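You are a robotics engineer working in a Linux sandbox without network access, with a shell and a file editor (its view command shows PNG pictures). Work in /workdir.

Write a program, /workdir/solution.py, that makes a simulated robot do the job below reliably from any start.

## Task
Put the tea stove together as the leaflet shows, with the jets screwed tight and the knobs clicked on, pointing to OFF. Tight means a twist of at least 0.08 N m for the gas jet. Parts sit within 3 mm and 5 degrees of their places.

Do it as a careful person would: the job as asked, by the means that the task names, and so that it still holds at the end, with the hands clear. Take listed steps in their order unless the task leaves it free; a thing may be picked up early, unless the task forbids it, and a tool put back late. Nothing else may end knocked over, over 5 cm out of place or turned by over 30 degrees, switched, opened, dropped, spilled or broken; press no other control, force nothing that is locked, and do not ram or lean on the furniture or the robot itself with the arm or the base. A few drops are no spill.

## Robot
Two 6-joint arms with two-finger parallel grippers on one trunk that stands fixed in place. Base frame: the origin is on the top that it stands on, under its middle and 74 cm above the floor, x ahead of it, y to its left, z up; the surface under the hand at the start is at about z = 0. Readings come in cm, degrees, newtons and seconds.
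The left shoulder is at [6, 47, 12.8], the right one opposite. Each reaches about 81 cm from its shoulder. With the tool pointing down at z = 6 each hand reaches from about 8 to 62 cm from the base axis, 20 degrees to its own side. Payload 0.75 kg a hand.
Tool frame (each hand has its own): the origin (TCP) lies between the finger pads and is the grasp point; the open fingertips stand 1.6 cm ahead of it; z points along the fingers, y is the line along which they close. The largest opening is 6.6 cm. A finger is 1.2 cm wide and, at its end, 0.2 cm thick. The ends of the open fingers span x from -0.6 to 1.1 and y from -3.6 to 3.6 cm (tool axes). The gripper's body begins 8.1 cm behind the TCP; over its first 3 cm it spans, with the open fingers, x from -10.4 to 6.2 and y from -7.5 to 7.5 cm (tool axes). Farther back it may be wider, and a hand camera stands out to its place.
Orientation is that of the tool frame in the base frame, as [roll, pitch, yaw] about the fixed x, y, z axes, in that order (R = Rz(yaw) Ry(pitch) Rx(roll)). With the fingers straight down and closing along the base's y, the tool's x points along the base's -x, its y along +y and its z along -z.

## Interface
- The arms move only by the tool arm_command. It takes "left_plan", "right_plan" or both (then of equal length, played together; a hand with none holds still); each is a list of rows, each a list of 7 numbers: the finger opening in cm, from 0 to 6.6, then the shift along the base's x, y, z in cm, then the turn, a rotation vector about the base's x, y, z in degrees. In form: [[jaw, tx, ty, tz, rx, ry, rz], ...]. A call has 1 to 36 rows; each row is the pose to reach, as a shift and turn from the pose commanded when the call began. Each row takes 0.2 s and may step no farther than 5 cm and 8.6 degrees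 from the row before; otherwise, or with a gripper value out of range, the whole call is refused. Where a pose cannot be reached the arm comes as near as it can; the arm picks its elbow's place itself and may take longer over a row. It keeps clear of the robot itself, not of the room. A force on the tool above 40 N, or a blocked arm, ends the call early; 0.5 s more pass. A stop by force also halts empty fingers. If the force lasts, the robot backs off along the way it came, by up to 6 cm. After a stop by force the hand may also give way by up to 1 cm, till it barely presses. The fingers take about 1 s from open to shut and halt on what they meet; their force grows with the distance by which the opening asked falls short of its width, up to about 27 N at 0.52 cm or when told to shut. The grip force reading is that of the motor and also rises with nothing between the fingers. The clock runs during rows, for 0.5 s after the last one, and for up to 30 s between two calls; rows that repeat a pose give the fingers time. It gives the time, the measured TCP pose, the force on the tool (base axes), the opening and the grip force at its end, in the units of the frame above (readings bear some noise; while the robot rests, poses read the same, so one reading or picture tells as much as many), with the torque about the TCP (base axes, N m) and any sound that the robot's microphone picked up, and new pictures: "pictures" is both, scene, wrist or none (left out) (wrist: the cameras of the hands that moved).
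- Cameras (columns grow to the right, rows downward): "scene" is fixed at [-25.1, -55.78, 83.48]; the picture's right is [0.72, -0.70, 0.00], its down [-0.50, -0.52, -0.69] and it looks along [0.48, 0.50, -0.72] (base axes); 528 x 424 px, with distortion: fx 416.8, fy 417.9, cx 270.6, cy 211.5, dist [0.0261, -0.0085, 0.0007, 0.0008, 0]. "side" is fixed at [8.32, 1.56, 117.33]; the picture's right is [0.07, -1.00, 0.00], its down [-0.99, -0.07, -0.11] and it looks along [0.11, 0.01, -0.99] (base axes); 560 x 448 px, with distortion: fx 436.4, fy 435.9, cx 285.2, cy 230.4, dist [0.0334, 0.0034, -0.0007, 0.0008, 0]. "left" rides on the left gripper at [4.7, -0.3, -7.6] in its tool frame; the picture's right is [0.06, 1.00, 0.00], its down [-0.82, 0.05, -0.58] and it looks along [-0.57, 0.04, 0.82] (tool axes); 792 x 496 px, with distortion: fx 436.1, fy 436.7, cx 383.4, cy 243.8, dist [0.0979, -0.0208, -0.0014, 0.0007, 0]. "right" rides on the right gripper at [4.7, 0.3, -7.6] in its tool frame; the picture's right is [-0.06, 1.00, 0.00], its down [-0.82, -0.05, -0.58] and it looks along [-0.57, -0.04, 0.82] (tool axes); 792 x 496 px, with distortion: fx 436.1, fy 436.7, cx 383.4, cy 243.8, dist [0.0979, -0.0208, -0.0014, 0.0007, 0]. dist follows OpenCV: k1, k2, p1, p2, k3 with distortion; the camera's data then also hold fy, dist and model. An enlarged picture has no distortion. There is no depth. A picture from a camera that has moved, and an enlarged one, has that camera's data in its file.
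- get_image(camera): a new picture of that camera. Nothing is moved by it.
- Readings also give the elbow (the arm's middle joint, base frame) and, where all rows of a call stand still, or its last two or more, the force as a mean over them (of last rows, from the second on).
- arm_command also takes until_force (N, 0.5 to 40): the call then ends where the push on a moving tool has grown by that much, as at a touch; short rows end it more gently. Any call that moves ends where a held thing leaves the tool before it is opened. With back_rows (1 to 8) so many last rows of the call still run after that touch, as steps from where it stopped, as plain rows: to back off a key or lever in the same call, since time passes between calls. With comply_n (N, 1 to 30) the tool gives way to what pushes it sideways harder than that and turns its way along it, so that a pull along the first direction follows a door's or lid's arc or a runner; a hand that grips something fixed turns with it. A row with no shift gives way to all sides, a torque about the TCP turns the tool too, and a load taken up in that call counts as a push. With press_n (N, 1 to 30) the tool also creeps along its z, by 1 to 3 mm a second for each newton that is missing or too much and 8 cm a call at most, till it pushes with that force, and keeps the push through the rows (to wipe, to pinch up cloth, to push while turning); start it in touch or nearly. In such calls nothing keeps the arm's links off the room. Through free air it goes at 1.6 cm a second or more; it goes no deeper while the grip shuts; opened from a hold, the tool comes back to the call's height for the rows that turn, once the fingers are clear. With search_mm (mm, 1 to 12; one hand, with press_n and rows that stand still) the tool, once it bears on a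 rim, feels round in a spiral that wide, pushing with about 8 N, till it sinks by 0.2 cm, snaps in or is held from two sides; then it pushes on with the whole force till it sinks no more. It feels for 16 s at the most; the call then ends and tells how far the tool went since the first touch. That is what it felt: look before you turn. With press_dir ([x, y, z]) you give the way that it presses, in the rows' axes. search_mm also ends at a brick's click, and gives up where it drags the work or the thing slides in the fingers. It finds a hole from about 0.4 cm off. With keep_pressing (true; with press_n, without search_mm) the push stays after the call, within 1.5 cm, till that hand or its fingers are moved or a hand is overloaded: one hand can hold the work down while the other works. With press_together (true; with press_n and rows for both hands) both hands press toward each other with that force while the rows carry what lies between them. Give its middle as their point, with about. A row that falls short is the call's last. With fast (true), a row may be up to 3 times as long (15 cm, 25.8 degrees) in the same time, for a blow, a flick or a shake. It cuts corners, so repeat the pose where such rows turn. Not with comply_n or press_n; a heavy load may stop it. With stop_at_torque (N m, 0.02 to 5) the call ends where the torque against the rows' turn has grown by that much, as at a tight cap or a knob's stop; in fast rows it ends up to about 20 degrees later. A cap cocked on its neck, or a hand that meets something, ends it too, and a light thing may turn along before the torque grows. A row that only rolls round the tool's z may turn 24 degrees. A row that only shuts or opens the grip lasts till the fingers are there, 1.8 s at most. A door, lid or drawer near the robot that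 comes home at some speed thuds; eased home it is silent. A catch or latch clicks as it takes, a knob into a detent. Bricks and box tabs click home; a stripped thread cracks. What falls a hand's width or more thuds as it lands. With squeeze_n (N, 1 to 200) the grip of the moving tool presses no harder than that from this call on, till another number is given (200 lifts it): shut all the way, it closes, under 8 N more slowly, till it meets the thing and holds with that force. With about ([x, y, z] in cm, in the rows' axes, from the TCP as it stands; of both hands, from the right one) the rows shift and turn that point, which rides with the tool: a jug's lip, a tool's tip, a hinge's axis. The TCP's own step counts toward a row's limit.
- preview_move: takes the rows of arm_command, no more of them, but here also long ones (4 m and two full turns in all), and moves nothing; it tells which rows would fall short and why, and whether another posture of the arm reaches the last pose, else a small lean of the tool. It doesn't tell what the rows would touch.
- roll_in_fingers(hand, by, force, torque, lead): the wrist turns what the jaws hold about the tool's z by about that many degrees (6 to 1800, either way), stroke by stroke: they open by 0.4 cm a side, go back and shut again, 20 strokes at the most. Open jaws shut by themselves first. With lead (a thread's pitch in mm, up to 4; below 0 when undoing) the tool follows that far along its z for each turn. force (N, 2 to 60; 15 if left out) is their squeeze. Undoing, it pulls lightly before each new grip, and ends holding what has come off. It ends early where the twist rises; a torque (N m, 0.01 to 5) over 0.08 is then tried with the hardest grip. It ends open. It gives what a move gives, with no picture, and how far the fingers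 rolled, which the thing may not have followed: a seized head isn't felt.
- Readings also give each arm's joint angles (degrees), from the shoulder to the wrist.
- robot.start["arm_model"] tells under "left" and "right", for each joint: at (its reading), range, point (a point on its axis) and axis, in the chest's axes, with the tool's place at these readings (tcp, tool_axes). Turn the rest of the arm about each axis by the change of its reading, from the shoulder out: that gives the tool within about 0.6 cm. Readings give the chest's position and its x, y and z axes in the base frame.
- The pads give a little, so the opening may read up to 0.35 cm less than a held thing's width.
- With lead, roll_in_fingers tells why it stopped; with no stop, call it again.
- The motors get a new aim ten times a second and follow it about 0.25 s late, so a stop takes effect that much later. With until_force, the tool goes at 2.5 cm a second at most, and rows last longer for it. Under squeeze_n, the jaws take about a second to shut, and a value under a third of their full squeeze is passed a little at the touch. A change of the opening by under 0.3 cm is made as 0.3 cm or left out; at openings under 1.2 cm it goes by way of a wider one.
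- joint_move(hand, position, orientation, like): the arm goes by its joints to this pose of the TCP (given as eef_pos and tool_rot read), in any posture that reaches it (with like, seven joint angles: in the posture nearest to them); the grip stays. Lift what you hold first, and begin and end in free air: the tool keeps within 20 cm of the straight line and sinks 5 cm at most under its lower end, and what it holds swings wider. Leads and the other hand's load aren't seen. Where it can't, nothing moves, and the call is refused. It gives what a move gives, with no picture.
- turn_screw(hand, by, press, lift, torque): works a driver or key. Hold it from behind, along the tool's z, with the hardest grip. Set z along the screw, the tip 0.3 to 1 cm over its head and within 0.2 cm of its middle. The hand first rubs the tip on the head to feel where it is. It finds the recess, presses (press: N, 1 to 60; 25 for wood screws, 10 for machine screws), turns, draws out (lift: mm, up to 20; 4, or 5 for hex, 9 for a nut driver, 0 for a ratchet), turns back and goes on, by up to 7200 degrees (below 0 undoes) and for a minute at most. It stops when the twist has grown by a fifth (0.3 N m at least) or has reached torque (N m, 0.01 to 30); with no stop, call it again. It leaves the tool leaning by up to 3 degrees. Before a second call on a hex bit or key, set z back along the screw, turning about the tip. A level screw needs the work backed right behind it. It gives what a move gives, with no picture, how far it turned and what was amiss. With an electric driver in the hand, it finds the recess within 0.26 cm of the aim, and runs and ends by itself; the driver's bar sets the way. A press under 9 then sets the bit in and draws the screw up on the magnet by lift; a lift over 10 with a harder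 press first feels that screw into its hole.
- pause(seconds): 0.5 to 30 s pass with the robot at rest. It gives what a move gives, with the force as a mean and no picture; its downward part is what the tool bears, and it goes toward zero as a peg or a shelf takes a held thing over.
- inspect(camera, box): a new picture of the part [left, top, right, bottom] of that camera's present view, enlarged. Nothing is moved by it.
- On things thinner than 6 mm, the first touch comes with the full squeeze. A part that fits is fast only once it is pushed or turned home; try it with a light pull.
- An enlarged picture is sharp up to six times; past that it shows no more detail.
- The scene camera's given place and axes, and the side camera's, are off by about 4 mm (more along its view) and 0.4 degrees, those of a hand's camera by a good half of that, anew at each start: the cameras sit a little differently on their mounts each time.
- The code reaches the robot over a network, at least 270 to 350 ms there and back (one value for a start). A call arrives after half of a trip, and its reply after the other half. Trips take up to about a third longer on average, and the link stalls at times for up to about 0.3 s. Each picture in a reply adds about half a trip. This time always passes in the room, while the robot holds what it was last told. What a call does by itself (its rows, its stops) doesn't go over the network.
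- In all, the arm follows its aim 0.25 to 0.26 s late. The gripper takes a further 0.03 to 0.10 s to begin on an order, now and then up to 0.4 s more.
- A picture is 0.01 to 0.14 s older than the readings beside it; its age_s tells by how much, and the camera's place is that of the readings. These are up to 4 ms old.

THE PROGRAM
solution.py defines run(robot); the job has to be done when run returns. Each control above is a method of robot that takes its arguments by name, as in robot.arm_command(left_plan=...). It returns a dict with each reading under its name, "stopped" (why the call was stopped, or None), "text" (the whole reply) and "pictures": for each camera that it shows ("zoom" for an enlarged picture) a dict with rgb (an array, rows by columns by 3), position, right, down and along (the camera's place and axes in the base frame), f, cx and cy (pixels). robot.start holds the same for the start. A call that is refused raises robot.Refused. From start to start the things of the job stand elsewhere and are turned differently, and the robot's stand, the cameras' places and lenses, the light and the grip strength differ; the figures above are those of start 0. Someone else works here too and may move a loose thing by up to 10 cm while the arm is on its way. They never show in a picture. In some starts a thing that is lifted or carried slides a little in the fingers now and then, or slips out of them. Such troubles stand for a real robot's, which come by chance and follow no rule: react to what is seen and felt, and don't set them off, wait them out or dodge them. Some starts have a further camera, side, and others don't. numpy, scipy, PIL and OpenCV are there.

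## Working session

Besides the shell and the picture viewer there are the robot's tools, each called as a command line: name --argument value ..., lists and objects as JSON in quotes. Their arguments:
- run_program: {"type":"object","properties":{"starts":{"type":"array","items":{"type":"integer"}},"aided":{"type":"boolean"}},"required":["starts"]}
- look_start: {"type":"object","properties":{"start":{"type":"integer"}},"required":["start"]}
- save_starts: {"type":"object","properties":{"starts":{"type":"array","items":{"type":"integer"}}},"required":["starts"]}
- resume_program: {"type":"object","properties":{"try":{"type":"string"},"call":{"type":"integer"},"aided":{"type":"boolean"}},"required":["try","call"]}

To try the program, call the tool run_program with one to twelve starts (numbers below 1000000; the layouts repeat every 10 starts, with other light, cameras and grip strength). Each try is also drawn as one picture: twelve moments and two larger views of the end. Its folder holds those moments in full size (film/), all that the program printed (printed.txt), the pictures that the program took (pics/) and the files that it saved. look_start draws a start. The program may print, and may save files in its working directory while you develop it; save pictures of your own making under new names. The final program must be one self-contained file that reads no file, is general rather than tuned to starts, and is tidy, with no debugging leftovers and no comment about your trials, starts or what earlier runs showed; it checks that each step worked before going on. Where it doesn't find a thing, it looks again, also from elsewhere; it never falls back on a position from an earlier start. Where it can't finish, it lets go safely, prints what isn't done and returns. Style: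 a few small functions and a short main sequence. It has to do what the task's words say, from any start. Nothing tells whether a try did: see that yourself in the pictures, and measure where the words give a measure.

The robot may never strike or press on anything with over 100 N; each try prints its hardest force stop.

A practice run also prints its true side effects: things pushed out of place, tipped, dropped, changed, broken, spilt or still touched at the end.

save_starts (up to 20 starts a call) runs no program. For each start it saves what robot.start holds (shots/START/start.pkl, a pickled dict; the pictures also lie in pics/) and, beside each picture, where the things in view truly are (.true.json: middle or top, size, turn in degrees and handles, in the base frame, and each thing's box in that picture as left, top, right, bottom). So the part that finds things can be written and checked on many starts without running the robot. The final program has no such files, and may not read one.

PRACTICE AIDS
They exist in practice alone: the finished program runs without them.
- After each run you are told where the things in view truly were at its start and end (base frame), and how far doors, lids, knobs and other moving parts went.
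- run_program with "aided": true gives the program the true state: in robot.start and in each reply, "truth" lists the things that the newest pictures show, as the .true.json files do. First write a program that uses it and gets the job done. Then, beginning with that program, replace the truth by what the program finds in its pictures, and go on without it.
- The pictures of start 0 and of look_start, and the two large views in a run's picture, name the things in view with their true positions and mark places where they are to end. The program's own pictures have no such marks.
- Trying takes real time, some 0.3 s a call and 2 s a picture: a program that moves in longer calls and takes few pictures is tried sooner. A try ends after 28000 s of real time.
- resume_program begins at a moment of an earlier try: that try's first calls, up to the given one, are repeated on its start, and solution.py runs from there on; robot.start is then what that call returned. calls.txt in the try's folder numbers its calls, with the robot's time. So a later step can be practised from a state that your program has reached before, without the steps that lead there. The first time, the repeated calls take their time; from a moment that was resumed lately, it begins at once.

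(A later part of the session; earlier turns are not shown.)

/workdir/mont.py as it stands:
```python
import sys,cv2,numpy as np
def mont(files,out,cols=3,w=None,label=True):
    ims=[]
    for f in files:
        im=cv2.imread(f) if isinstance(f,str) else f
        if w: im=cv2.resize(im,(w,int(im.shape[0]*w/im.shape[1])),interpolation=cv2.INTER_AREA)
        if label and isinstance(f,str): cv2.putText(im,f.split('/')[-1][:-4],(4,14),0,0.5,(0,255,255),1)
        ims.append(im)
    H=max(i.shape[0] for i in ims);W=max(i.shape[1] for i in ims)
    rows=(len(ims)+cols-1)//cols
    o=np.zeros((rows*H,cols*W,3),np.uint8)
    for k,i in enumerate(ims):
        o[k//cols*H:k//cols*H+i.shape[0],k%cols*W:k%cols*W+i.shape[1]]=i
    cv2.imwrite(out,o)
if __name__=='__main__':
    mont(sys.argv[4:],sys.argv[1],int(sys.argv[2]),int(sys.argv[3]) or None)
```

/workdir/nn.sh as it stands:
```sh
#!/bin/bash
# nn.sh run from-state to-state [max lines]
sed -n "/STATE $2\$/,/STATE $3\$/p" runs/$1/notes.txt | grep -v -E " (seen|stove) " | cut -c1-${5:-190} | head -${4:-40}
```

```bash
cd /workdir; ./nn.sh 040_start40 9 13 75 170
```

```text
1457.3 STATE 9
1471.2 plan pan support right [ 46.33 -26.06   3.38] [24.2  41.9   6.65 36.68  0.22 -0.29 -0.  ] seat
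1479.0 pick #106 q0.72 n309 s0.58 [ 0.01 -0.03 -0.   -0.   -0.06  0.01]
1490.8   adv [ 0.07  0.12  0.14  0.06 -0.69 -0.43] 1.86:3 1.49:5 1.04:4 0.72:4 0.46:4 0.33:4 0.19:4 -0.14:1
1492.5 gripped 0.76 [ 0.01  0.12  0.14 -0.08 -0.49 -0.24]
1503.6 held #107 q0.76 n308 s0.44 [ 0.61 -0.01  0.46 -0.24  6.43 -0.02]
1507.4 held #109 q0.72 n304 s0.43 [ 0.2   0.    0.14 -0.11  1.82 -0.02]
1518.0   adv [-0.04 -0.09 -0.01 -0.25  0.42  0.12] 1.03:0 0.76:1 0.47:0 0.31:-2 0.25:0 0.17:2 0.01:-2
1519.1 lowered [ 0.05  0.01 -0.11 -0.17  0.06  0.02]
1528.4 check #112 q0.80 n315 s0.92 [-0.08  0.03 -0.01 -0.61 -0.54 -0.41]
1528.4 STATE 10
1543.5 plan gas knob left [28.22 19.82  1.42] [-49.69  34.74   3.12 118.85   0.03  20.14   0.  ] [33. 32.  0.]
1555.7 pick #114 q0.79 n80 s0.92 [ 0.05  0.01  0.09  0.09 -0.06  0.99]
1568.8   adv [-0.03 -0.01  0.12  0.34 -0.51 -0.44] 1.85:4 1.35:4 1.00:4 0.68:5 0.46:4 0.26:4 0.16:3 0.12:4 -0.12:4
1570.7 gripped 1.08 [-0.03 -0.01  0.13  0.34 -0.51 -0.44]
1583.4 held #115 q0.86 n66 s0.62 [-0.02 -0.03  0.02  0.36 -1.86 -0.19]
1593.5   adv [-0.02  0.13 -0.22  0.19 -0.16 -0.02] 1.16:4 0.71:2 0.58:1 0.32:2 0.31:1 0.20:8 0.22:2
1593.5 set down 0.22
1597.1 plan gas knob left [33.02 31.86  1.51] [-28.97  31.23   3.18  28.99   0.19   0.16   0.  ] seat
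1604.1 pick #116 q0.93 n87 s1.00 [ 0.08 -0.03 -0.11  0.2  -0.06 -0.17]
1614.8   adv [ 0.04 -0.05  0.09  0.13  0.25  0.42] 1.85:4 1.42:4 0.97:4 0.64:4 0.54:6 0.33:5 0.16:5 0.08:4 -0.09:5
1616.7 gripped 1.08 [-0.03 -0.05  0.07  0.25  0.36  0.52]
1632.7 held #117 q0.99 n68 s0.61 [-0.11  0.03  0.07  0.59  0.05  0.77]
1635.3 held #119 q0.99 n68 s0.61 [ 0.01 -0.01 -0.01  0.17  0.21  0.02]
1645.0   adv [-0.02  0.02 -1.04  0.19  0.21 -0.15] 1.68:4 1.45:4 1.30:4 1.12:4 1.07:6 1.05:12 1.04:5
1650.0 reply stopped in row 6 (left hand): it sank and bears again, or is held from two sides; the commanded pose is now the measured one
1650.0 search ['the left tool went since the first touch: [0.02, 0.03, -0.86]', 'heard: snap', 'stopped in row 6 (left hand): it sank and bears again, or is held from two
1669.4 check #122 q0.95 n65 s1.00 [-0.01 -0.    0.14 -0.62 -1.81 -0.87]
1669.4 STATE 11
1685.4 plan gas knob right [ 10.01 -14.67   1.37] [83.25 32.83  3.04 36.59 -0.01  0.07 -0.  ] seat
1693.8 pick #124 q0.97 n89 s0.98 [ 0.04 -0.01 -0.02  0.08 -0.01  0.24]
1704.4   adv [-0.03 -0.1   0.01 -0.14  0.19 -0.23] 1.83:3 1.40:4 1.00:4 0.68:4 0.33:3 0.23:2 0.16:4 -0.01:-0
1706.2 gripped 1.08 [ 0.   -0.04  0.08 -0.22  0.13 -0.34]
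1716.0 held #125 q0.99 n71 s0.61 [-0.05 -0.05  0.02 -0.1   0.69  0.1 ]
1724.0 held #127 q0.99 n71 s0.61 [ 0.    0.   -0.   -0.02  0.2  -0.  ]
1739.0   adv [-0.08  0.03 -0.19 -0.65 -0.06 -0.17] 1.71:4 1.46:4 1.27:4 1.07:4 0.93:5 0.83:4 0.63:4 0.45:4 0.32:4 0.21:4 0.19:9 0.19:5
1756.4 reply {'the right tool went since the first touch': [0.01, 0.0, -0.05]}
1756.4 search ['the right tool went since the first touch: [0.01, 0.0, -0.05]'] [-0.1  2.2 12.4]
1762.1 held #129 q0.99 n71 s0.61 [-0.    0.01 -0.   -0.2  -0.04  0.07]
1764.5 held #131 q1.00 n71 s0.61 [ 0.    0.   -0.    0.01  0.03 -0.02]
1778.2   adv [-0.05  0.03 -0.94 -0.53  0.65 -0.27] 1.84:2 1.84:4 1.50:2 1.42:2 1.13:3 0.98:3 0.98:10 0.94:-0
1789.1 reply stopped in row 6 (right hand): it sank and bears again, or is held from two sides; the commanded pose is now the measured one
1789.1 search ['the right tool went since the first touch: [-0.09, -0.09, -0.15]', 'heard: snap', 'stopped in row 6 (right hand): it sank and bears again, or is held from
1808.1 check #134 q0.95 n63 s1.00 [-0.03  0.    0.18  0.3  -1.38  0.71]
1808.1 STATE 12
1818.9 plan spill pan right [13.58 -2.86  1.1 ] [  85.66   45.52    2.15 -102.32    0.1    15.01    0.01] [ 13. -12.   0.]
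1833.2 pick #136 q0.82 n79 s0.39 [ 0.04 -0.03  0.19  0.22 -0.15  0.83]
1848.3   adv [ 0.09  0.11 -0.14 -0.47 -0.39 -0.06] 1.73:4 1.36:4 0.91:5 0.58:3 0.38:2 0.33:2 0.26:3 0.15:-1 0.14:1 0.14:4 0.14:7 0.12:12 0.14:-2
1850.1 gripped 1.11 [ 0.07  0.26 -0.17 -0.34 -0.33 -0.29]
1864.2 held #137 q0.89 n9 s0.04 [-0.13 -0.3  -0.1   0.11  0.05 -0.55]
1876.3   adv [-0.08 -0.11 -0.04 -0.05  0.12  0.11] 1.11:4 0.86:3 0.68:4 0.39:2 0.26:0 0.07:2 0.05:5 0.04:6 0.03:13 0.04:1
1876.3 set down 0.04
1880.0 plan spill pan right [13.09 -8.73  1.34] [ 78.06  34.2    2.54  11.84   0.12 -15.05  -0.02] seat
1887.3 pick #138 q0.95 n102 s0.60 [-0.08  0.14 -0.1   0.77  0.04 -0.77]
1899.0   adv [-0.05  0.1   0.01 -0.34  0.05  0.38] 1.82:4 1.46:4 0.97:4 0.66:5 0.51:5 0.31:4 0.10:5 0.06:5 -0.01:2
1900.6 gripped 1.11 [-0.05  0.14  0.03 -0.24  0.05  0.39]
1917.9 held #139 q0.85 n33 s0.17 [ 0.25 -0.07 -0.28 -0.18  1.57  1.24]
1921.6 held #141 q0.85 n34 s0.17 [ 0.    0.01 -0.01  0.06  0.1  -0.22]
1934.8   adv [ 9.14 -0.11 -0.07  0.32 -0.78 -0.64] 9.59:0 9.19:-0 9.16:2 9.16:3 9.17:3 9.16:4 9.15:4 9.12:7 9.12:8 9.14:1
1938.9 held #143 q0.87 n31 s0.16 [-0.03 -0.02  0.17 -0.16  0.82  0.48]
1938.9 RETRY the spill pan slid in the fingers
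1954.7 held #144 q0.82 n34 s0.17 [ 0.11  0.03 -0.23  0.02  0.61 -0.61]
1970.0   adv [-0.12 -0.12 -0.23 -0.52  0.6   0.23] 1.21:4 0.92:3 0.61:1 0.55:2 0.36:-0 0.25:0 0.22:6 0.22:8 0.23:1
1970.0 set down 0.23
1982.8 plan spill pan right [ 56.58 -43.95   1.07] [  3.87  45.87   2.29  -4.29   0.12 -14.85  -0.02] seat
1989.8 pick #146 q0.91 n110 s0.62 [ 0.01 -0.02  0.21  0.02 -0.04  0.01]
1998.5   adv [ 0.05 -0.09  0.04  0.3   0.07 -0.09] 1.93:5 1.53:4 1.18:5 0.80:4 0.40:4 0.16:2 -0.04:4
2000.1 gripped 1.11 [ 0.1  -0.12  0.15  0.19  0.08 -0.03]
2017.6 held #147 q0.93 n27 s0.14 [ 0.07  0.07 -0.1  -0.14  1.04  1.01]
2020.3 held #149 q0.93 n28 s0.14 [ 0.03  0.05 -0.12  0.03 -0.25 -0.87]
2068.1   adv [ 0.18 -0.2  -0.02 -0.44 -1.27 -0.47] 9.43:0 8.93:-0 8.61:0 8.11:0 7.73:1 7.40:1 6.86:1 6.56:0 6.00:1 5.56:2 5.16:2 4.68:1 4.12:3 3.85:2 3.33:2 2.82:3 2.41:2
2080.0 check #152 q0.86 n89 s1.00 [-0.08  0.1  -0.02 -2.3  -5.96 -0.67]
2080.0 STATE 13
```

```bash
cd /workdir; ./nn.sh 040_start41 3 4 40 170
```

```text
 992.3 STATE 3
1005.5 plan mixer cup right [ 34.9  -45.94   1.39] [  2.14  29.03   2.77   4.04  -0.02 -11.95   0.  ] seat
1012.8 pick #56 q0.90 n193 s1.00 [ 0.04  0.04  0.19  0.03 -0.04  0.75]
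1022.5   adv [ 0.05 -0.03  0.02 -0.13 -0.11 -0.18] 1.78:5 1.36:5 1.05:6 0.68:5 0.39:5 0.25:5 0.14:4 -0.02:5
1024.4 gripped 4.50 [-0.01 -0.02  0.02 -0.26  0.08 -0.21]
1038.7 held #57 q0.95 n184 s0.81 [ 0.05  0.01 -0.01  0.    0.03 -0.15]
1042.4 held #59 q0.92 n184 s0.81 [ 0.01 -0.   -0.    0.03  0.07  0.04]
1053.2   adv [-0.01  0.01  0.   -0.15 -0.19  0.06] 0.78:0 0.54:-1 0.45:1 0.41:1 0.18:0 -0.00:-1
1053.2 lowered [-0.01  0.01 -0.1  -0.15 -0.19  0.06]
1062.0 check #62 q0.57 n117 s1.00 [-0.23 -0.33  0.11 -3.48  4.31 33.04]
1067.3 check #64 q0.56 n96 s1.00 [-0.1  -0.05  0.08  4.61 -4.39 29.16]
1067.3 plan mixer cup right [42.37 -2.92  7.12] [ 50.45  56.91   8.55   8.37  -0.26 -30.21   0.07] seat
1073.2 pick #65 q0.35 n174 s0.89 [ 0.2   0.16 -0.28 -0.1   0.13  0.9 ]
1073.2 RETRY the mixer cup is not where it was
1082.5 RETRY the mixer cup is out of reach
1100.6 again #68 q0.32 n83 s1.00 [ 0.66 -2.13 -0.01  0.03  0.06  0.67]
1109.4 again #70 q0.41 n56 s1.00 [ 1.66 -0.53 -0.03  0.01  0.02 11.23]
1304.0 again #94 q0.55 n57 s1.00 [  0.67  -3.31   0.01   0.04   0.07 -11.58]
1313.8 again #96 q0.39 n54 s1.00 [ 2.55 -3.29  0.01  0.01  0.01 -1.74]
1321.5 again #98 q0.28 n75 s1.00 [ 0.27  1.69 -0.   -0.01 -0.06  1.31]
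1331.0 again #100 q0.39 n57 s1.00 [-0.87  4.55 -0.03  0.   -0.02  3.21]
1346.6 again #102 q0.35 n76 s1.00 [ 0.56 -3.08 -0.03 -0.04  0.   -1.56]
1353.9 again #104 q0.53 n54 s1.00 [ 1.07 -4.25 -0.04 -0.06  0.   -1.74]
1633.8 plan mixer cup right [ 39.04 -23.42   2.35] [ 36.91  40.23   3.23 -70.76  -0.   -47.99   0.  ] [ 41. -44.   0.]
1644.0 pick #128 q0.13 n193 s0.97 [ 0.69 -2.04  0.16  0.01  0.02  2.06]
1644.0 RETRY the mixer cup is not where it was
1660.7 again #130 q0.48 n75 s1.00 [ 2.57 -1.68  0.   -0.02 -0.03 -0.63]
1668.9 again #132 q0.32 n56 s1.00 [-3.63 -0.2   0.01  0.    0.   -9.32]
1676.7 again #134 q0.23 n75 s1.00 [ 1.69 -1.22  0.    0.    0.01 -2.33]
1684.5 again #136 q0.59 n52 s1.00 [  1.48  -1.33  -0.01  -0.05  -0.06 -15.  ]
1885.4 again #160 q0.20 n93 s1.00 [ 1.26  0.7   0.04 -0.   -0.01 -1.75]
1893.4 again #162 q0.55 n49 s1.00 [ 1.43  6.2  -0.01  0.    0.    5.2 ]
1913.7 again #164 q0.32 n78 s1.00 [ 1.04 -0.64  0.06  0.02  0.    2.95]
1921.7 again #166 q0.52 n54 s1.00 [ 1.25 -4.27  0.04 -0.01 -0.   -3.29]
2210.2 again #190 q0.29 n77 s1.00 [ 2.23 -0.04 -0.02 -0.02 -0.03  4.64]
2217.7 again #192 q0.40 n54 s1.00 [ 1.64 -1.04 -0.   -0.02 -0.02  4.18]
2234.4 again #194 q0.24 n82 s1.00 [-0.12  2.04  0.03 -0.01  0.    1.47]
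2243.3 again #196 q0.42 n57 s1.00 [ 0.65  4.46 -0.   -0.01  0.01  3.99]
2243.3 TROUBLE 3 mixer cup
```

```bash
cd /workdir/runs/040_start40; sed -n '/STATE 11/,/STATE 12/p' notes.txt | grep -E "stove|held|check" | cut -c1-120; python3 ../../mont.py /tmp/a.png 3 520 n126*.jpg n128*.jpg n130*.jpg n132*.jpg n133*.jpg n140*.jpg; cd ../040_start41;  python3 ../../mont.py /tmp/b.png 3 520 n060*.jpg n062*.jpg n064*.jpg n065*.jpg n068*.jpg n128*.jpg
```

```text
1716.0 held #125 q0.99 n71 s0.61 [-0.05 -0.05  0.02 -0.1   0.69  0.1 ]
1716.0 stove #126 q0.98 n122 s0.06 [-0.05  0.12 -0.1   0.29  0.68 -0.02]
1724.0 held #127 q0.99 n71 s0.61 [ 0.    0.   -0.   -0.02  0.2  -0.  ]
1724.0 stove #128 q1.00 n123 s0.05 [-0.03  0.12 -0.04  0.38  0.53 -0.13]
1762.1 held #129 q0.99 n71 s0.61 [-0.    0.01 -0.   -0.2  -0.04  0.07]
1762.1 stove #130 q1.00 n125 s0.06 [-0.05  0.13 -0.09  0.35  0.64 -0.09]
1764.5 held #131 q1.00 n71 s0.61 [ 0.    0.   -0.    0.01  0.03 -0.02]
1764.5 stove #132 q1.00 n126 s0.05 [-0.05  0.13 -0.06  0.31  0.63 -0.11]
1789.1 reply stopped in row 6 (right hand): it sank and bears again, or is held from two sides; the commanded pose is no
1789.1 search ['the right tool went since the first touch: [-0.09, -0.09, -0.15]', 'heard: snap', 'stopped in row 6 (rig
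1808.1 stove #133 q0.97 n158 s0.19 [-0.    0.01  0.04 -0.39  0.14 -0.03]
1808.1 check #134 q0.95 n63 s1.00 [-0.03  0.    0.18  0.3  -1.38  0.71]
```

View /tmp/a.png

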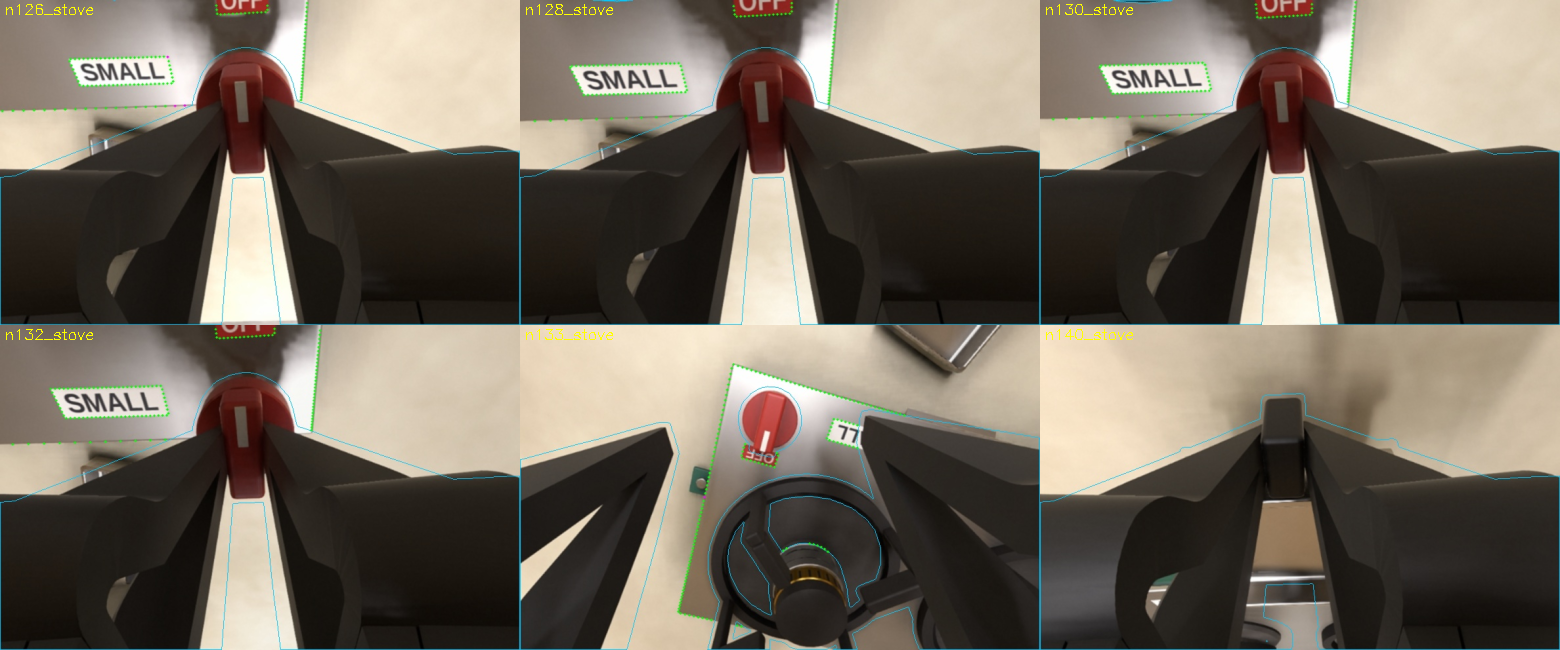

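View /tmp/b.png

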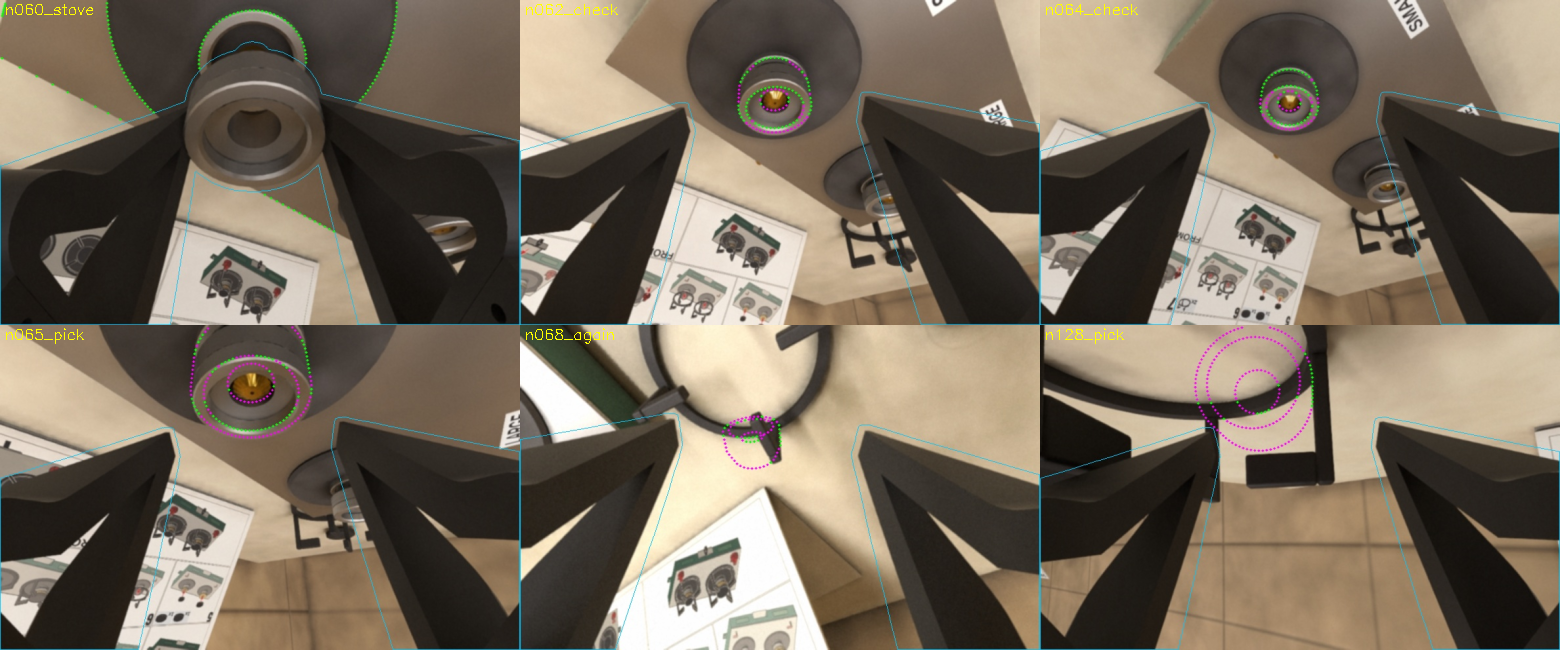

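```bash
cd /workdir; cat dev/show2.py; python3 dev/show2.py 040_start40 1898 2012 | cut -c1-170 | awk 'NR%2==1' | head -44; cd runs/040_start40;  python3 ../../mont.py /tmp/a.png 3 520 n142*.jpg n143*.jpg n144*.jpg n148*.jpg n150*.jpg n152*.jpg
```

```text
import pickle,sys,numpy as np
np.set_printoptions(precision=2,suppress=True,linewidth=220)
S=pickle.load(open('/workdir/runs/%s/steps.pkl'%sys.argv[1],'rb')); t0,t1=map(float,sys.argv[2:4])
for s,n in zip(S,S[1:]):
    if t0<=s['t']<=t1: print('%6.1f'%s['t'],s['tool'][:3,3],'F',s['force'].round(),'w%.2f'%s['opening'],'q6 %4.0f'%s['joints'][5],'lag',(n['aim']-s['joints']) if n['arm']==s['arm'] else '', 'STOP' if 'stopped' in s['text'] else '')
1899.0 [ 13.03 -13.54   2.41] F [0. 0. 2.] w2.59 q6  -23 lag [ 0.03 -0.12 -0.07  0.06 -0.05 -0.01] 
1902.2 [ 13.18 -13.49   4.38] F [-0.  1. -8.] w1.11 q6  -21 lag [ 0.08 -1.18 -0.81 -0.13  0.28  0.07] 
1909.9 [ 26.1  -11.96  13.44] F [-4. -8. -3.] w1.11 q6   73 lag [ 0.2  -0.07 -1.05 -0.22  0.43  0.05] 
1914.9 [11.8   0.57 13.15] F [ -0. -12.  -4.] w1.11 q6   91 lag [-0.02 -0.26 -1.08 -0.08  0.28 -0.34] 
1917.9 [12.33  0.67  5.79] F [-0.  0.  3.] w1.11 q6   94 lag [-0.08 -0.35 -0.08 -0.32  0.02  0.13] 
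1920.4 [12.45  0.71  3.72] F [ -0. -10.  -0.] w1.11 q6   95 lag [ 0.11 -0.56 -0.62 -0.11 -0.1  -0.11] 
1923.0 [12.53  0.38  2.63] F [ 0. -3.  3.] w1.11 q6   96 lag [ 0.12 -0.23 -0.32 -0.22  0.08  0.22] 
1925.1 [12.82  0.76  2.66] F [ -0. -10.   0.] w1.11 q6   96 lag [-0.16 -0.42 -0.82 -0.13  0.11  0.02] 
1927.2 [13.24  0.67  2.7 ] F [ -2. -12.  -1.] w1.11 q6   95 lag [-0.49 -0.18 -1.18 -0.25  0.39 -0.22] 
1929.4 [13.24  0.62  2.42] F [-3. 14. -2.] w1.11 q6   95 lag [-1.4  -1.57 -0.3  -0.48 -0.09 -0.67] 
1931.5 [13.26  0.61  2.56] F [-4. -0. -8.] w1.11 q6   94 lag [-2.21 -1.72 -1.18 -0.59  0.26 -1.34] 
1933.6 [13.29  0.7   2.67] F [-8. 12. -2.] w1.11 q6   94 lag [-2.84 -1.81  0.12 -1.52 -0.32 -1.44] 
1936.2 [12.47  0.68  2.66] F [ 1.  7. -2.] w1.11 q6   94 lag [ 0.04 -1.21 -0.23 -0.06  0.2   0.17] 
1938.9 [12.54  0.67  3.55] F [-0.  5. -7.] w1.11 q6   95 lag [ 0.22 -2.16 -0.61 -0.38  0.12  0.26] 
1947.2 [ 44.44 -30.19  15.85] F [11.  5. -0.] w1.11 q6   37 lag [-0.15 -1.75  0.15  0.22 -0.6  -0.23] 
1951.0 [ 51.33 -43.88  15.92] F [-8. -0. -2.] w1.11 q6    2 lag [ 0.11 -0.43 -0.77 -0.15 -0.02  0.21] 
1954.7 [ 51.35 -44.07   5.44] F [ 0. -0.  4.] w1.11 q6    3 lag [ 0.06 -0.3   0.01  0.14 -0.35  0.14] 
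1957.1 [ 51.63 -44.08   3.7 ] F [-10.  -0.   0.] w1.11 q6    3 lag [-0.04 -0.43 -0.65 -0.09 -0.11  0.27] 
1959.2 [ 51.43 -44.1    3.56] F [-1.  0. -5.] w1.11 q6    3 lag [ 0.23 -1.43 -0.89 -0.2   0.03  0.47] 
1961.3 [ 51.51 -43.96   3.35] F [1. 0. 4.] w1.11 q6    4 lag [-0.16 -0.37 -0.08  0.02 -0.11  0.06] 
1963.8 [ 51.51 -44.01   2.76] F [-9.  0.  1.] w1.11 q6    4 lag [-0.05 -0.43 -0.73 -0.23 -0.31  0.24] 
1965.8 [ 51.63 -43.91   2.5 ] F [ 5. -1. -0.] w1.11 q6    4 lag [-0.12 -1.07 -0.    0.05 -0.22 -0.31] 
1967.9 [ 51.57 -43.9    2.36] F [-0.  0.  6.] w1.11 q6    4 lag [-0.25 -0.43  0.11  0.09 -0.28 -0.19] 
1970.0 [ 51.62 -43.87   2.37] F [6. 1. 1.] w1.11 q6    4 lag [-0.13 -1.03 -0.1   0.07  0.04 -0.32] 
1973.7 [ 51.63 -44.02   6.33] F [ 3. -0. -8.] w2.59 q6    3 lag [ 0.05 -1.74 -0.83  0.07  0.07 -0.28] 
1977.3 [ 51.73 -44.02   9.83] F [ 2. -0. -7.] w4.10 q6    3 lag [ 0.04 -1.77 -0.82  0.12  0.3  -0.4 ] 
1980.5 [ 51.99 -43.63  15.73] F [-0.  1.  2.] w6.59 q6   -1 lag [ 0.03 -0.63 -0.23 -0.04 -0.24  0.01] 
1982.8 [ 51.83 -43.9   15.12] F [13.  1.  3.] w6.59 q6   -1 lag [-0.13 -1.49 -0.05  0.09 -0.19  0.16] 
1987.2 [ 51.73 -43.88   7.28] F [10.  0. -2.] w2.59 q6    4 lag [-0.01 -1.61 -0.29  0.11 -0.03 -0.27] 
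1989.8 [ 51.9  -43.9    5.52] F [-1.  0.  4.] w2.59 q6    3 lag [-0.18 -0.46 -0.04  0.14 -0.02  0.03] 
1992.1 [ 51.8  -43.99   4.42] F [ 0. -0.  5.] w2.59 q6    4 lag [ 0.18 -0.38  0.12 -0.17 -0.3   0.35] 
1994.2 [ 51.77 -43.93   3.67] F [ 1. -1.  5.] w2.59 q6    4 lag [ 0.15 -0.26  0.06 -0.27 -0.45  0.47] 
1996.4 [ 51.6  -43.95   2.89] F [1. 0. 4.] w2.59 q6    4 lag [ 0.07 -0.22 -0.29 -0.22 -0.13  0.08] 
1998.5 [ 51.72 -43.85   2.46] F [ 2. -1.  4.] w2.59 q6    4 lag [ 0.11 -0.26 -0.29 -0.08  0.11  0.02] 
2001.9 [ 51.58 -43.83   4.13] F [ 4.  0. -9.] w1.11 q6    4 lag [-0.   -1.92 -0.67  0.19 -0.08 -0.12] 
2010.1 [ 27.03 -10.59  16.27] F [-4. -9. -3.] w1.11 q6   90 lag [ 0.01 -0.47 -0.64 -0.14  0.06  0.3 ] 
```

View /tmp/a.png

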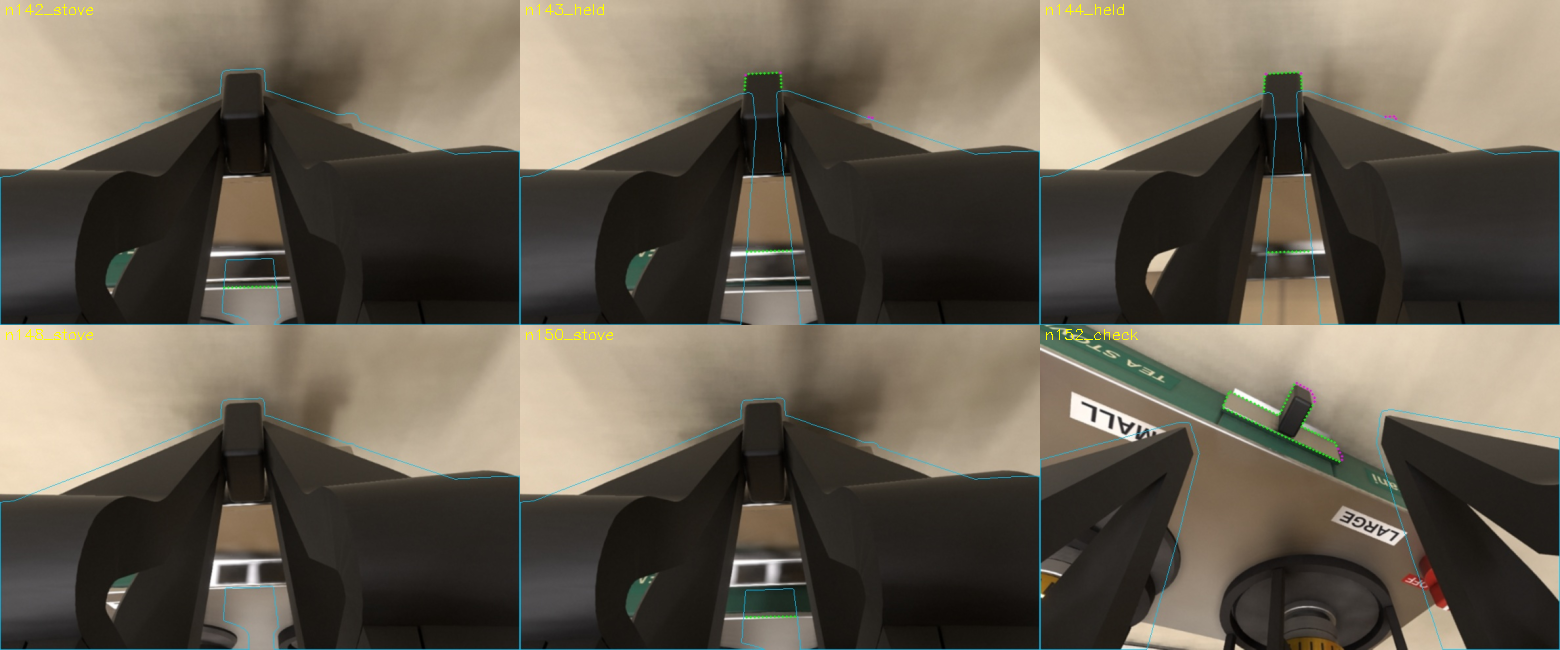

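```bash
cd /workdir; ./nn.sh 040_start42 3 4 22 150 | grep -v adv; echo; ./nn.sh 040_start46 1 2 34 150; echo; ./nn.sh 040_start47 1 2 200 150 | grep -v -E "twist|reply" | head -50
```

```text
1274.8 STATE 3
1740.1 again #145 q0.42 n107 s1.00 [ 0.08  0.89 -0.05  0.   -0.01 -0.36]
1746.6 again #147 q0.48 n68 s1.00 [ 0.05  0.88  0.01 -0.02 -0.03 -2.53]
1931.0 TROUBLE 3 mixer cup

 633.4 STATE 1
 652.4 plan gas jet right [ 20.91 -15.25   0.66] [ 64.79  35.13   2.   -29.17   0.02 -10.    -0.  ] [ 17.81 -20.81   0.8 ]
 661.5 pick #38 q1.00 n44 s1.00 [ 0.09  0.07 -0.07  0.04  0.    1.92]
 671.4   adv [-0.02 -0.01 -0.03 -0.27  0.21  0.16] 1.91:5 1.49:4 1.09:5 0.67:5 0.43:4 0.27:5 0.15:4 0.03:4
 673.1 gripped 2.23 [-0.07 -0.01 -0.01 -0.39  0.37  0.18]
 680.6 held #39 q0.97 n29 s0.56 [-0.14 -0.04  0.21  0.21 -0.05  0.83]
 699.1   adv [-0.03 -0.08  0.44 -0.67  0.76 -0.21] 1.14:5 0.80:3 0.55:6 0.35:5 0.22:4 0.09:5 -0.13:4 -0.26:4 -0.42:4 -0.44:7 -0.44:11 -0.44:7
 699.1 set down -0.44
 702.8 plan gas jet left [ 17.04 -19.9    0.36] [-81.07  67.12   1.44  36.28  -0.95 -48.07   0.42] [13. 20.  0.]
 726.1 pick #40 q0.98 n47 s1.00 [ -1.37   0.96   0.37 122.8  124.05 -43.5 ]
 726.1 plan gas jet right [ 17.32 -20.56   0.73] [ 65.24  28.44   1.82  70.18   0.94 -47.87  -0.42] [ 17. -24.   0.]
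 756.0 pick #41 q1.00 n37 s0.82 [-0.4   0.56 -0.04  0.01  0.    0.68]
 770.5   adv [-0.09 -0.05 -0.04 -0.8  -0.14  1.23] 1.98:5 1.69:4 1.20:5 0.79:4 0.62:5 0.49:4 0.28:4 0.19:4 0.06:5 0.06:4 0.06:2 0.04:2
 772.4 gripped 1.45 [ 0.39  0.38 -0.01 -0.22 -0.68  0.34]
 783.0 held #42 q1.00 n20 s0.47 [-0.5   0.48  0.62 -0.16 -9.28 -0.5 ]
 796.5   adv [-0.07  0.14  0.48 -0.16 -0.02 -0.19] 1.19:4 0.95:4 0.62:4 0.42:3 0.34:3 0.11:2 -0.12:4 -0.30:4 -0.34:4 -0.48:4
 796.5 set down -0.48
 800.2 plan gas jet right [ 17.07 -24.13   0.67] [64.15 25.51  1.8  -3.97 -0.1  -0.12  0.  ] seat
 812.6 pick #43 q0.95 n38 s1.00 [-0.2   0.1   0.65 -0.06 -0.02 -5.36]
 828.7   adv [-0.04  0.08  0.04  0.22 -0.42 -0.16] 1.82:4 1.39:6 1.00:5 0.62:5 0.46:5 0.29:5 0.18:5 0.06:4 -0.04:4
 830.4 gripped 1.48 [-0.04  0.03  0.04 -0.02 -0.25 -0.04]
 841.5 held #44 q1.00 n19 s0.40 [ 0.01 -0.1  -0.05  0.13  0.08  0.37]
 851.5 held #46 q1.00 n18 s0.38 [-0.01 -0.    0.05  0.28 -0.04  0.04]
 862.8   adv [ 0.04  0.07 -0.95  0.49 -0.57  0.31] 1.13:-0 0.88:4 0.95:-4
 867.0 held #48 q0.78 n18 s0.38 [ 0.    0.   -0.09 -0.06  0.14 -0.41]
 876.2 held #50 q0.83 n18 s0.38 [ 0.    0.   -0.   -0.06  0.02 -0.45]
 887.9   adv [-0.02  0.05 -0.85  0.3  -0.26  0.16] 1.13:-0 0.87:10 0.85:5
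 892.1 held #52 q1.00 n20 s0.42 [-0.    0.   -0.08 -0.18  0.06 -0.01]
 901.5 held #54 q0.80 n20 s0.42 [-0.01 -0.    0.02 -0.02 -0.14 -0.13]
 920.0   adv [-0.07 -0.07 -0.93 -0.68  0.12 -0.14] 1.33:0 0.83:2 0.84:4 1.06:3 0.83:1 0.82:5 0.83:2 0.82:6 0.93:-3
 924.2 held #56 q0.85 n20 s0.42 [-0.02 -0.   -0.09 -0.25  0.05 -0.2 ]
 926.9 held #58 q1.00 n20 s0.42 [-0.01  0.01  0.01 -0.   -0.02 -0.3 ]
 937.2   adv [-0.07 -0.15 -0.94 -0.08  0.07  0.32] 1.49:-2 1.18:1 1.22:-3 1.13:2 0.94:-1
 939.9 RETRY the gas jet does not go into its seat

1114.2 STATE 1
1756.0 TROUBLE 1 gas jet
```

```bash
cd /workdir; ./nn.sh 040_start42 2 3 40 150 | grep -v adv; echo; ./nn.sh 040_start47 0 1 300 150 | grep -v -E "twist|reply" | cut -c1-150 | head -75; cd runs/040_start46; python3 ../../mont.py /tmp/a.png 4 400 n03[7-9]*.jpg n04[0-4]*.jpg
```

```text
 960.4 STATE 2
 979.3 again #58 q0.12 n112 s1.00 [-0.75  2.42  0.06 -0.   -0.   -0.46]
 985.9 again #60 q0.47 n72 s1.00 [-4.27  2.41  0.07 -0.    0.    6.47]
 999.8 plan mixer cup right [ 41.51 -55.33   1.39] [-13.22  36.39   2.83   5.2    0.03 -24.05  -0.01] seat
1008.0 pick #62 q0.85 n190 s0.88 [ 0.01  0.01  0.16 -0.07 -0.32  0.8 ]
1021.2 gripped 4.60 [ 0.05 -0.07  0.11  0.68  0.48 -0.11]
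1037.0 held #63 q0.66 n198 s0.84 [ 0.06  0.07 -0.08 -0.53  1.06 -1.12]
1040.8 held #65 q0.70 n199 s0.84 [ 0.    0.   -0.01 -0.2  -0.02 -0.36]
1059.6 held #67 q0.67 n201 s0.84 [-0.01 -0.02 -0.03  0.93 -0.91  0.95]
1061.1 held #69 q0.70 n201 s0.84 [-0.01  0.    0.01 -0.13 -0.05 -0.2 ]
1073.7 held #71 q0.72 n201 s0.84 [-0.01  0.    0.01  0.05 -0.13  0.2 ]
1077.1 held #73 q0.69 n201 s0.84 [ 0.   -0.   -0.    0.15  0.03  0.3 ]
1082.4 lowered [ 0.06  0.08 -0.06 -0.06 -0.21  0.16]
1093.0 check #76 q0.68 n134 s1.00 [-0.23 -0.29  0.42  1.3  -5.27 74.27]
1098.1 check #78 q0.62 n101 s1.00 [-0.02  0.06 -0.09  3.73 -6.8  76.98]
1098.1 plan mixer cup left [41.66  3.6   6.93] [-50.73  56.17   8.37  -7.77  -5.7  -19.79   1.  ] seat
1118.1 pick #79 q0.54 n183 s0.87 [ 0.05  0.23  0.16 -0.33  0.1   1.1 ]
1118.1 RETRY the mixer cup is not where it was
1127.5 again #81 q0.74 n98 s1.00 [ 0.1   0.19  0.12 -0.19  0.02 -5.63]
1127.5 plan mixer cup right [41.75  3.8   7.05] [ 54.84  61.86   8.48   1.28  -0.63 -30.91   0.18] seat
1148.8 pick #82 q0.37 n187 s0.85 [-0.02 -0.05 -0.29 -0.12  0.19  2.17]
1148.8 RETRY the mixer cup is not where it was
1173.2 again #84 q0.77 n98 s1.00 [ 0.02 -0.02  0.03 -0.2   0.03 -4.86]
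1173.2 plan mixer cup left [41.75  3.8   7.08] [-50.48  56.07   8.52 -48.45  -2.85 -17.88   0.45] seat
1181.6 pick #85 q0.63 n184 s0.88 [ 0.04  0.    0.05 -0.26  0.23 -0.93]
1191.1 gripped 4.56 [-0.05 -0.01  0.1   0.38  0.16  0.02]
1203.1 held #86 q0.71 n197 s0.83 [-0.16  0.01  0.07  0.89 -4.1  -0.76]
1206.8 held #88 q0.93 n197 s0.82 [-0.07 -0.    0.07 -0.29 -2.11 -1.55]
1222.5 held #90 q0.95 n197 s0.82 [ 0.   -0.    0.   -0.26 -0.1  -0.72]
1225.9 held #92 q0.95 n198 s0.83 [-0.    0.01 -0.   -0.37 -0.06 -0.64]
1241.1 held #94 q0.93 n197 s0.82 [ 0.   -0.   -0.01 -0.06  0.13 -0.32]
1245.6 held #96 q0.95 n198 s0.83 [ 0.   -0.    0.   -0.11  0.1  -0.39]

 327.1 STATE 0
 345.2 plan gas jet left [24.93 13.6   0.67] [-60.47  38.38   1.89 -11.64   0.01 -15.    -0.  ] [36.19 39.19  0.8 ]
 354.0 pick #24 q1.00 n46 s1.00 [ 0.03 -0.03  0.06  0.03 -0.06  0.3 ]
 363.9   adv [ 0.02  0.06 -0.02  0.1   0.06  0.7 ] 1.91:5 1.49:5 1.08:5 0.80:5 0.46:5 0.27:4 0.18:4 0.02:4
 365.6 gripped 2.23 [0.09 0.09 0.01 0.1  0.05 0.6 ]
 377.4 held #25 q1.00 n29 s0.54 [-0.02 -0.04  0.22  0.18  0.17  0.23]
 387.5   adv [-0.13  0.08  0.22 -0.23  0.12  0.67] 1.11:5 0.88:4 0.38:3 0.08:2 0.04:3 -0.21:6 -0.22:12 -0.22:4
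 387.5 set down -0.22
 392.1 plan gas jet left [37.14 39.93  0.58] [-11.05  32.6    1.37  55.38  -0.07  41.75  -0.03] [49. 44.  0.]
 403.8 pick #26 q0.95 n41 s1.00 [-0.2   0.08 -0.   -0.   -0.01 -0.51]
 413.9   adv [ 0.06 -0.02  0.01  0.15 -0.13  0.41] 1.86:4 1.39:5 0.90:3 0.66:2 0.39:0 0.34:3 0.22:3 -0.01:4
 415.6 gripped 1.48 [ 0.07 -0.03  0.02  0.32 -0.09  0.18]
 433.7 held #27 q0.93 n28 s0.51 [ 0.02  0.12 -0.15 -0.04 -0.11  0.47]
 448.1   adv [-0.03  0.02  0.04  0.59  0.33 -0.08] 1.15:2 0.87:4 0.59:3 0.52:4 0.41:4 0.17:3 0.03:3 -0.02:4 -0.03:6 -0.03:8 -0.04:4
 448.1 set down -0.04
 451.9 plan gas jet left [49.04 43.97  1.12] [-4.02 43.24  2.25  4.1   0.59 -0.33 -0.  ] seat
 464.9 pick #28 q0.94 n36 s1.00 [-0.01  0.1  -0.09  0.01  0.01  1.19]
 477.1   adv [-0.08 -0.08 -0.    0.39  0.31 -0.29] 1.93:4 1.55:5 1.17:4 0.74:3 0.32:3 0.21:2 0.10:4 0.00:2
 479.0 gripped 1.45 [-0.1  -0.05  0.02  0.49  0.31 -0.4 ]
 491.6 held #29 q1.00 n20 s0.43 [ 0.    0.07  0.13  0.42 -0.12 -0.42]
 501.2 held #31 q0.82 n19 s0.40 [-0.01  0.01  0.03  0.13 -0.    0.  ]
 513.7   adv [-0.01  0.   -0.22 -0.24 -0.62  0.11] 1.11:1 1.08:-4 0.66:1 0.57:2 0.24:-2 0.23:3 0.22:-9
 520.0 stroke 176.28 False [-0.01  0.24 -0.62] 1.48
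 534.7   shut [0.01 0.06 0.24] 1.40
 541.8 stroke 309.71 False [ 0.16  0.1  -0.09] 1.40
 554.2 stroke 0.00 False [-0.19 -0.04 -0.89] 0.00
 570.4   shut [ 0.08 -0.06  0.24] 1.40
 577.5 stroke 309.84 False [-0.01 -0.07 -0.17] 1.40
 590.0   shut [-0.16 -0.06  0.16] 0.00
 590.0 stroke 0.00 False [-0.16 -0.06  0.16] 0.00
 602.7   shut [ 0.11  0.1  -0.42] 0.00
 602.7 stroke 0.00 False [ 0.11  0.1  -0.42] 0.00
 617.5   shut [-0.03  0.04 -0.26] 0.00
 617.5 stroke 0.00 False [-0.03  0.04 -0.26] 0.00
 631.4   shut [-0.05  0.05 -0.09] 0.00
 631.4 stroke 0.00 False [-0.05  0.05 -0.09] 0.00
 646.5   shut [-0.01  0.07 -0.18] 0.00
 646.5 stroke 0.00 False [-0.01  0.07 -0.18] 0.00
 662.9   shut [0.09 0.1  0.17] 0.00
 662.9 stroke 0.00 False [0.09 0.1  0.17] 0.00
 678.1   shut [ 0.05  0.04 -0.12] 0.00
 678.1 stroke 0.00 False [ 0.05  0.04 -0.12] 0.00
 694.4   shut [0.06 0.07 0.38] 0.53
 694.4 stroke 0.00 False [0.06 0.07 0.38] 0.53
 711.6   shut [-0.07 -0.05  0.12] 0.00
 711.6 RETRY the gas jet came off its stud
 738.3 again #34 q0.17 n18 s1.00 [-0.02  0.22 -0.    0.   -0.    0.46]
 754.9 again #36 q0.13 n15 s1.00 [ 1.06 -1.83  0.   -0.   -0.   -0.04]
 763.3 plan gas jet left [15.49  2.03  0.64] [-77.89  46.22   1.82  32.13  -0.    -0.01   0.  ] [13.   21.15  0.8 ]
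 772.5 pick #38 q0.98 n43 s1.00 [ 0.11  0.1  -0.06 -0.01 -0.    0.11]
 782.6   adv [ 0.01 -0.13  0.17 -0.17  0.37 -0.03] 1.75:4 1.40:4 1.01:5 0.68:5 0.45:4 0.23:3 0.20:1 -0.17:0
 784.5 gripped 1.45 [ 0.11 -0.06  0.18  0.11  0.24  0.06]
 792.9 held #39 q1.00 n23 s0.41 [ 0.02  0.01 -0.17  0.02 -0.23 -0.11]
 805.4   adv [-0.03 -0.05  0.02  0.44  0.05  0.53] 1.06:5 0.73:2 0.58:2 0.43:2 0.41:3 0.19:-4 0.08:3 -0.02:11 -0.02:10
 805.4 set down -0.02
 810.0 plan gas jet left [13.04 20.04  0.78] [-75.99  29.03   1.57 -14.54  -0.05  41.56  -0.02] [13. 16.  0.]
 817.1 pick #40 q1.00 n40 s1.00 [ 0.15  0.04 -0.21 -0.01  0.01  0.71]
 827.2   adv [-0.03 -0.03 -0.05  0.05 -0.09 -0.07] 1.73:4 1.36:4 0.93:4 0.65:5 0.33:4 0.05:2
 829.0 gripped 1.48 [-0.09  0.03 -0.02  0.14  0.06  0.06]
 844.8 held #41 q0.89 n28 s0.51 [ 0.03  0.16 -0.07 -0.09  1.43  1.  ]
 859.2   adv [ 0.01  0.07  0.   -0.09  0.61  0.39] 1.09:3 0.82:4 0.64:3 0.42:3 0.30:4 0.15:4 -0.00:4 -0.02:8 -0.00:2
 859.2 set down -0.00
 863.1 plan gas jet left [13.   15.93  1.16] [-77.32  31.96   2.29   1.93  -0.61  -0.06   0.  ] seat
 876.3 pick #42 q0.89 n36 s1.00 [-0.05 -0.19 -0.12 -0.04  0.09  0.92]
 886.2   adv [-0.02  0.    0.03 -0.4   0.03 -0.12] 1.80:6 1.34:5 1.03:4 0.68:5 0.43:4 0.32:5 0.11:4 -0.03:4
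 888.1 gripped 1.50 [-0.04 -0.01  0.11 -0.3   0.06 -0.13]
 898.9 held #43 q0.85 n20 s0.41 [ 0.03  0.09 -0.09  0.25  0.07  0.64]
 904.9 held #45 q0.80 n20 s0.41 [ 0.    0.   -0.    0.12  0.01  0.33]
 916.0   adv [-0.09 -0.16 -1.35 -0.63 -0.4  -0.08] 1.56:-3 1.66:2 1.35:-3
 920.1 held #47 q1.00 n19 s0.43 [ -0.33   0.01  -0.24  -0.93 -17.55   1.15]
 920.1 RETRY the gas jet slid in the fingers
 933.2 held #48 q0.78 n20 s0.45 [ 0.03  0.02 -0.04  0.01  0.14 -0.13]
 942.3   adv [-0.18 -0.01 -0.18 -0.1   0.63  0.25] 1.11:3 0.89:2 0.48:1 0.37:0 0.18:1 0.18:7 0.18:4
 942.3 set down 0.18
 955.7 plan gas jet left [45.03 43.96  1.09] [ -4.49  39.24   2.22 -10.01  -0.03  -0.04   0.  ] seat
```

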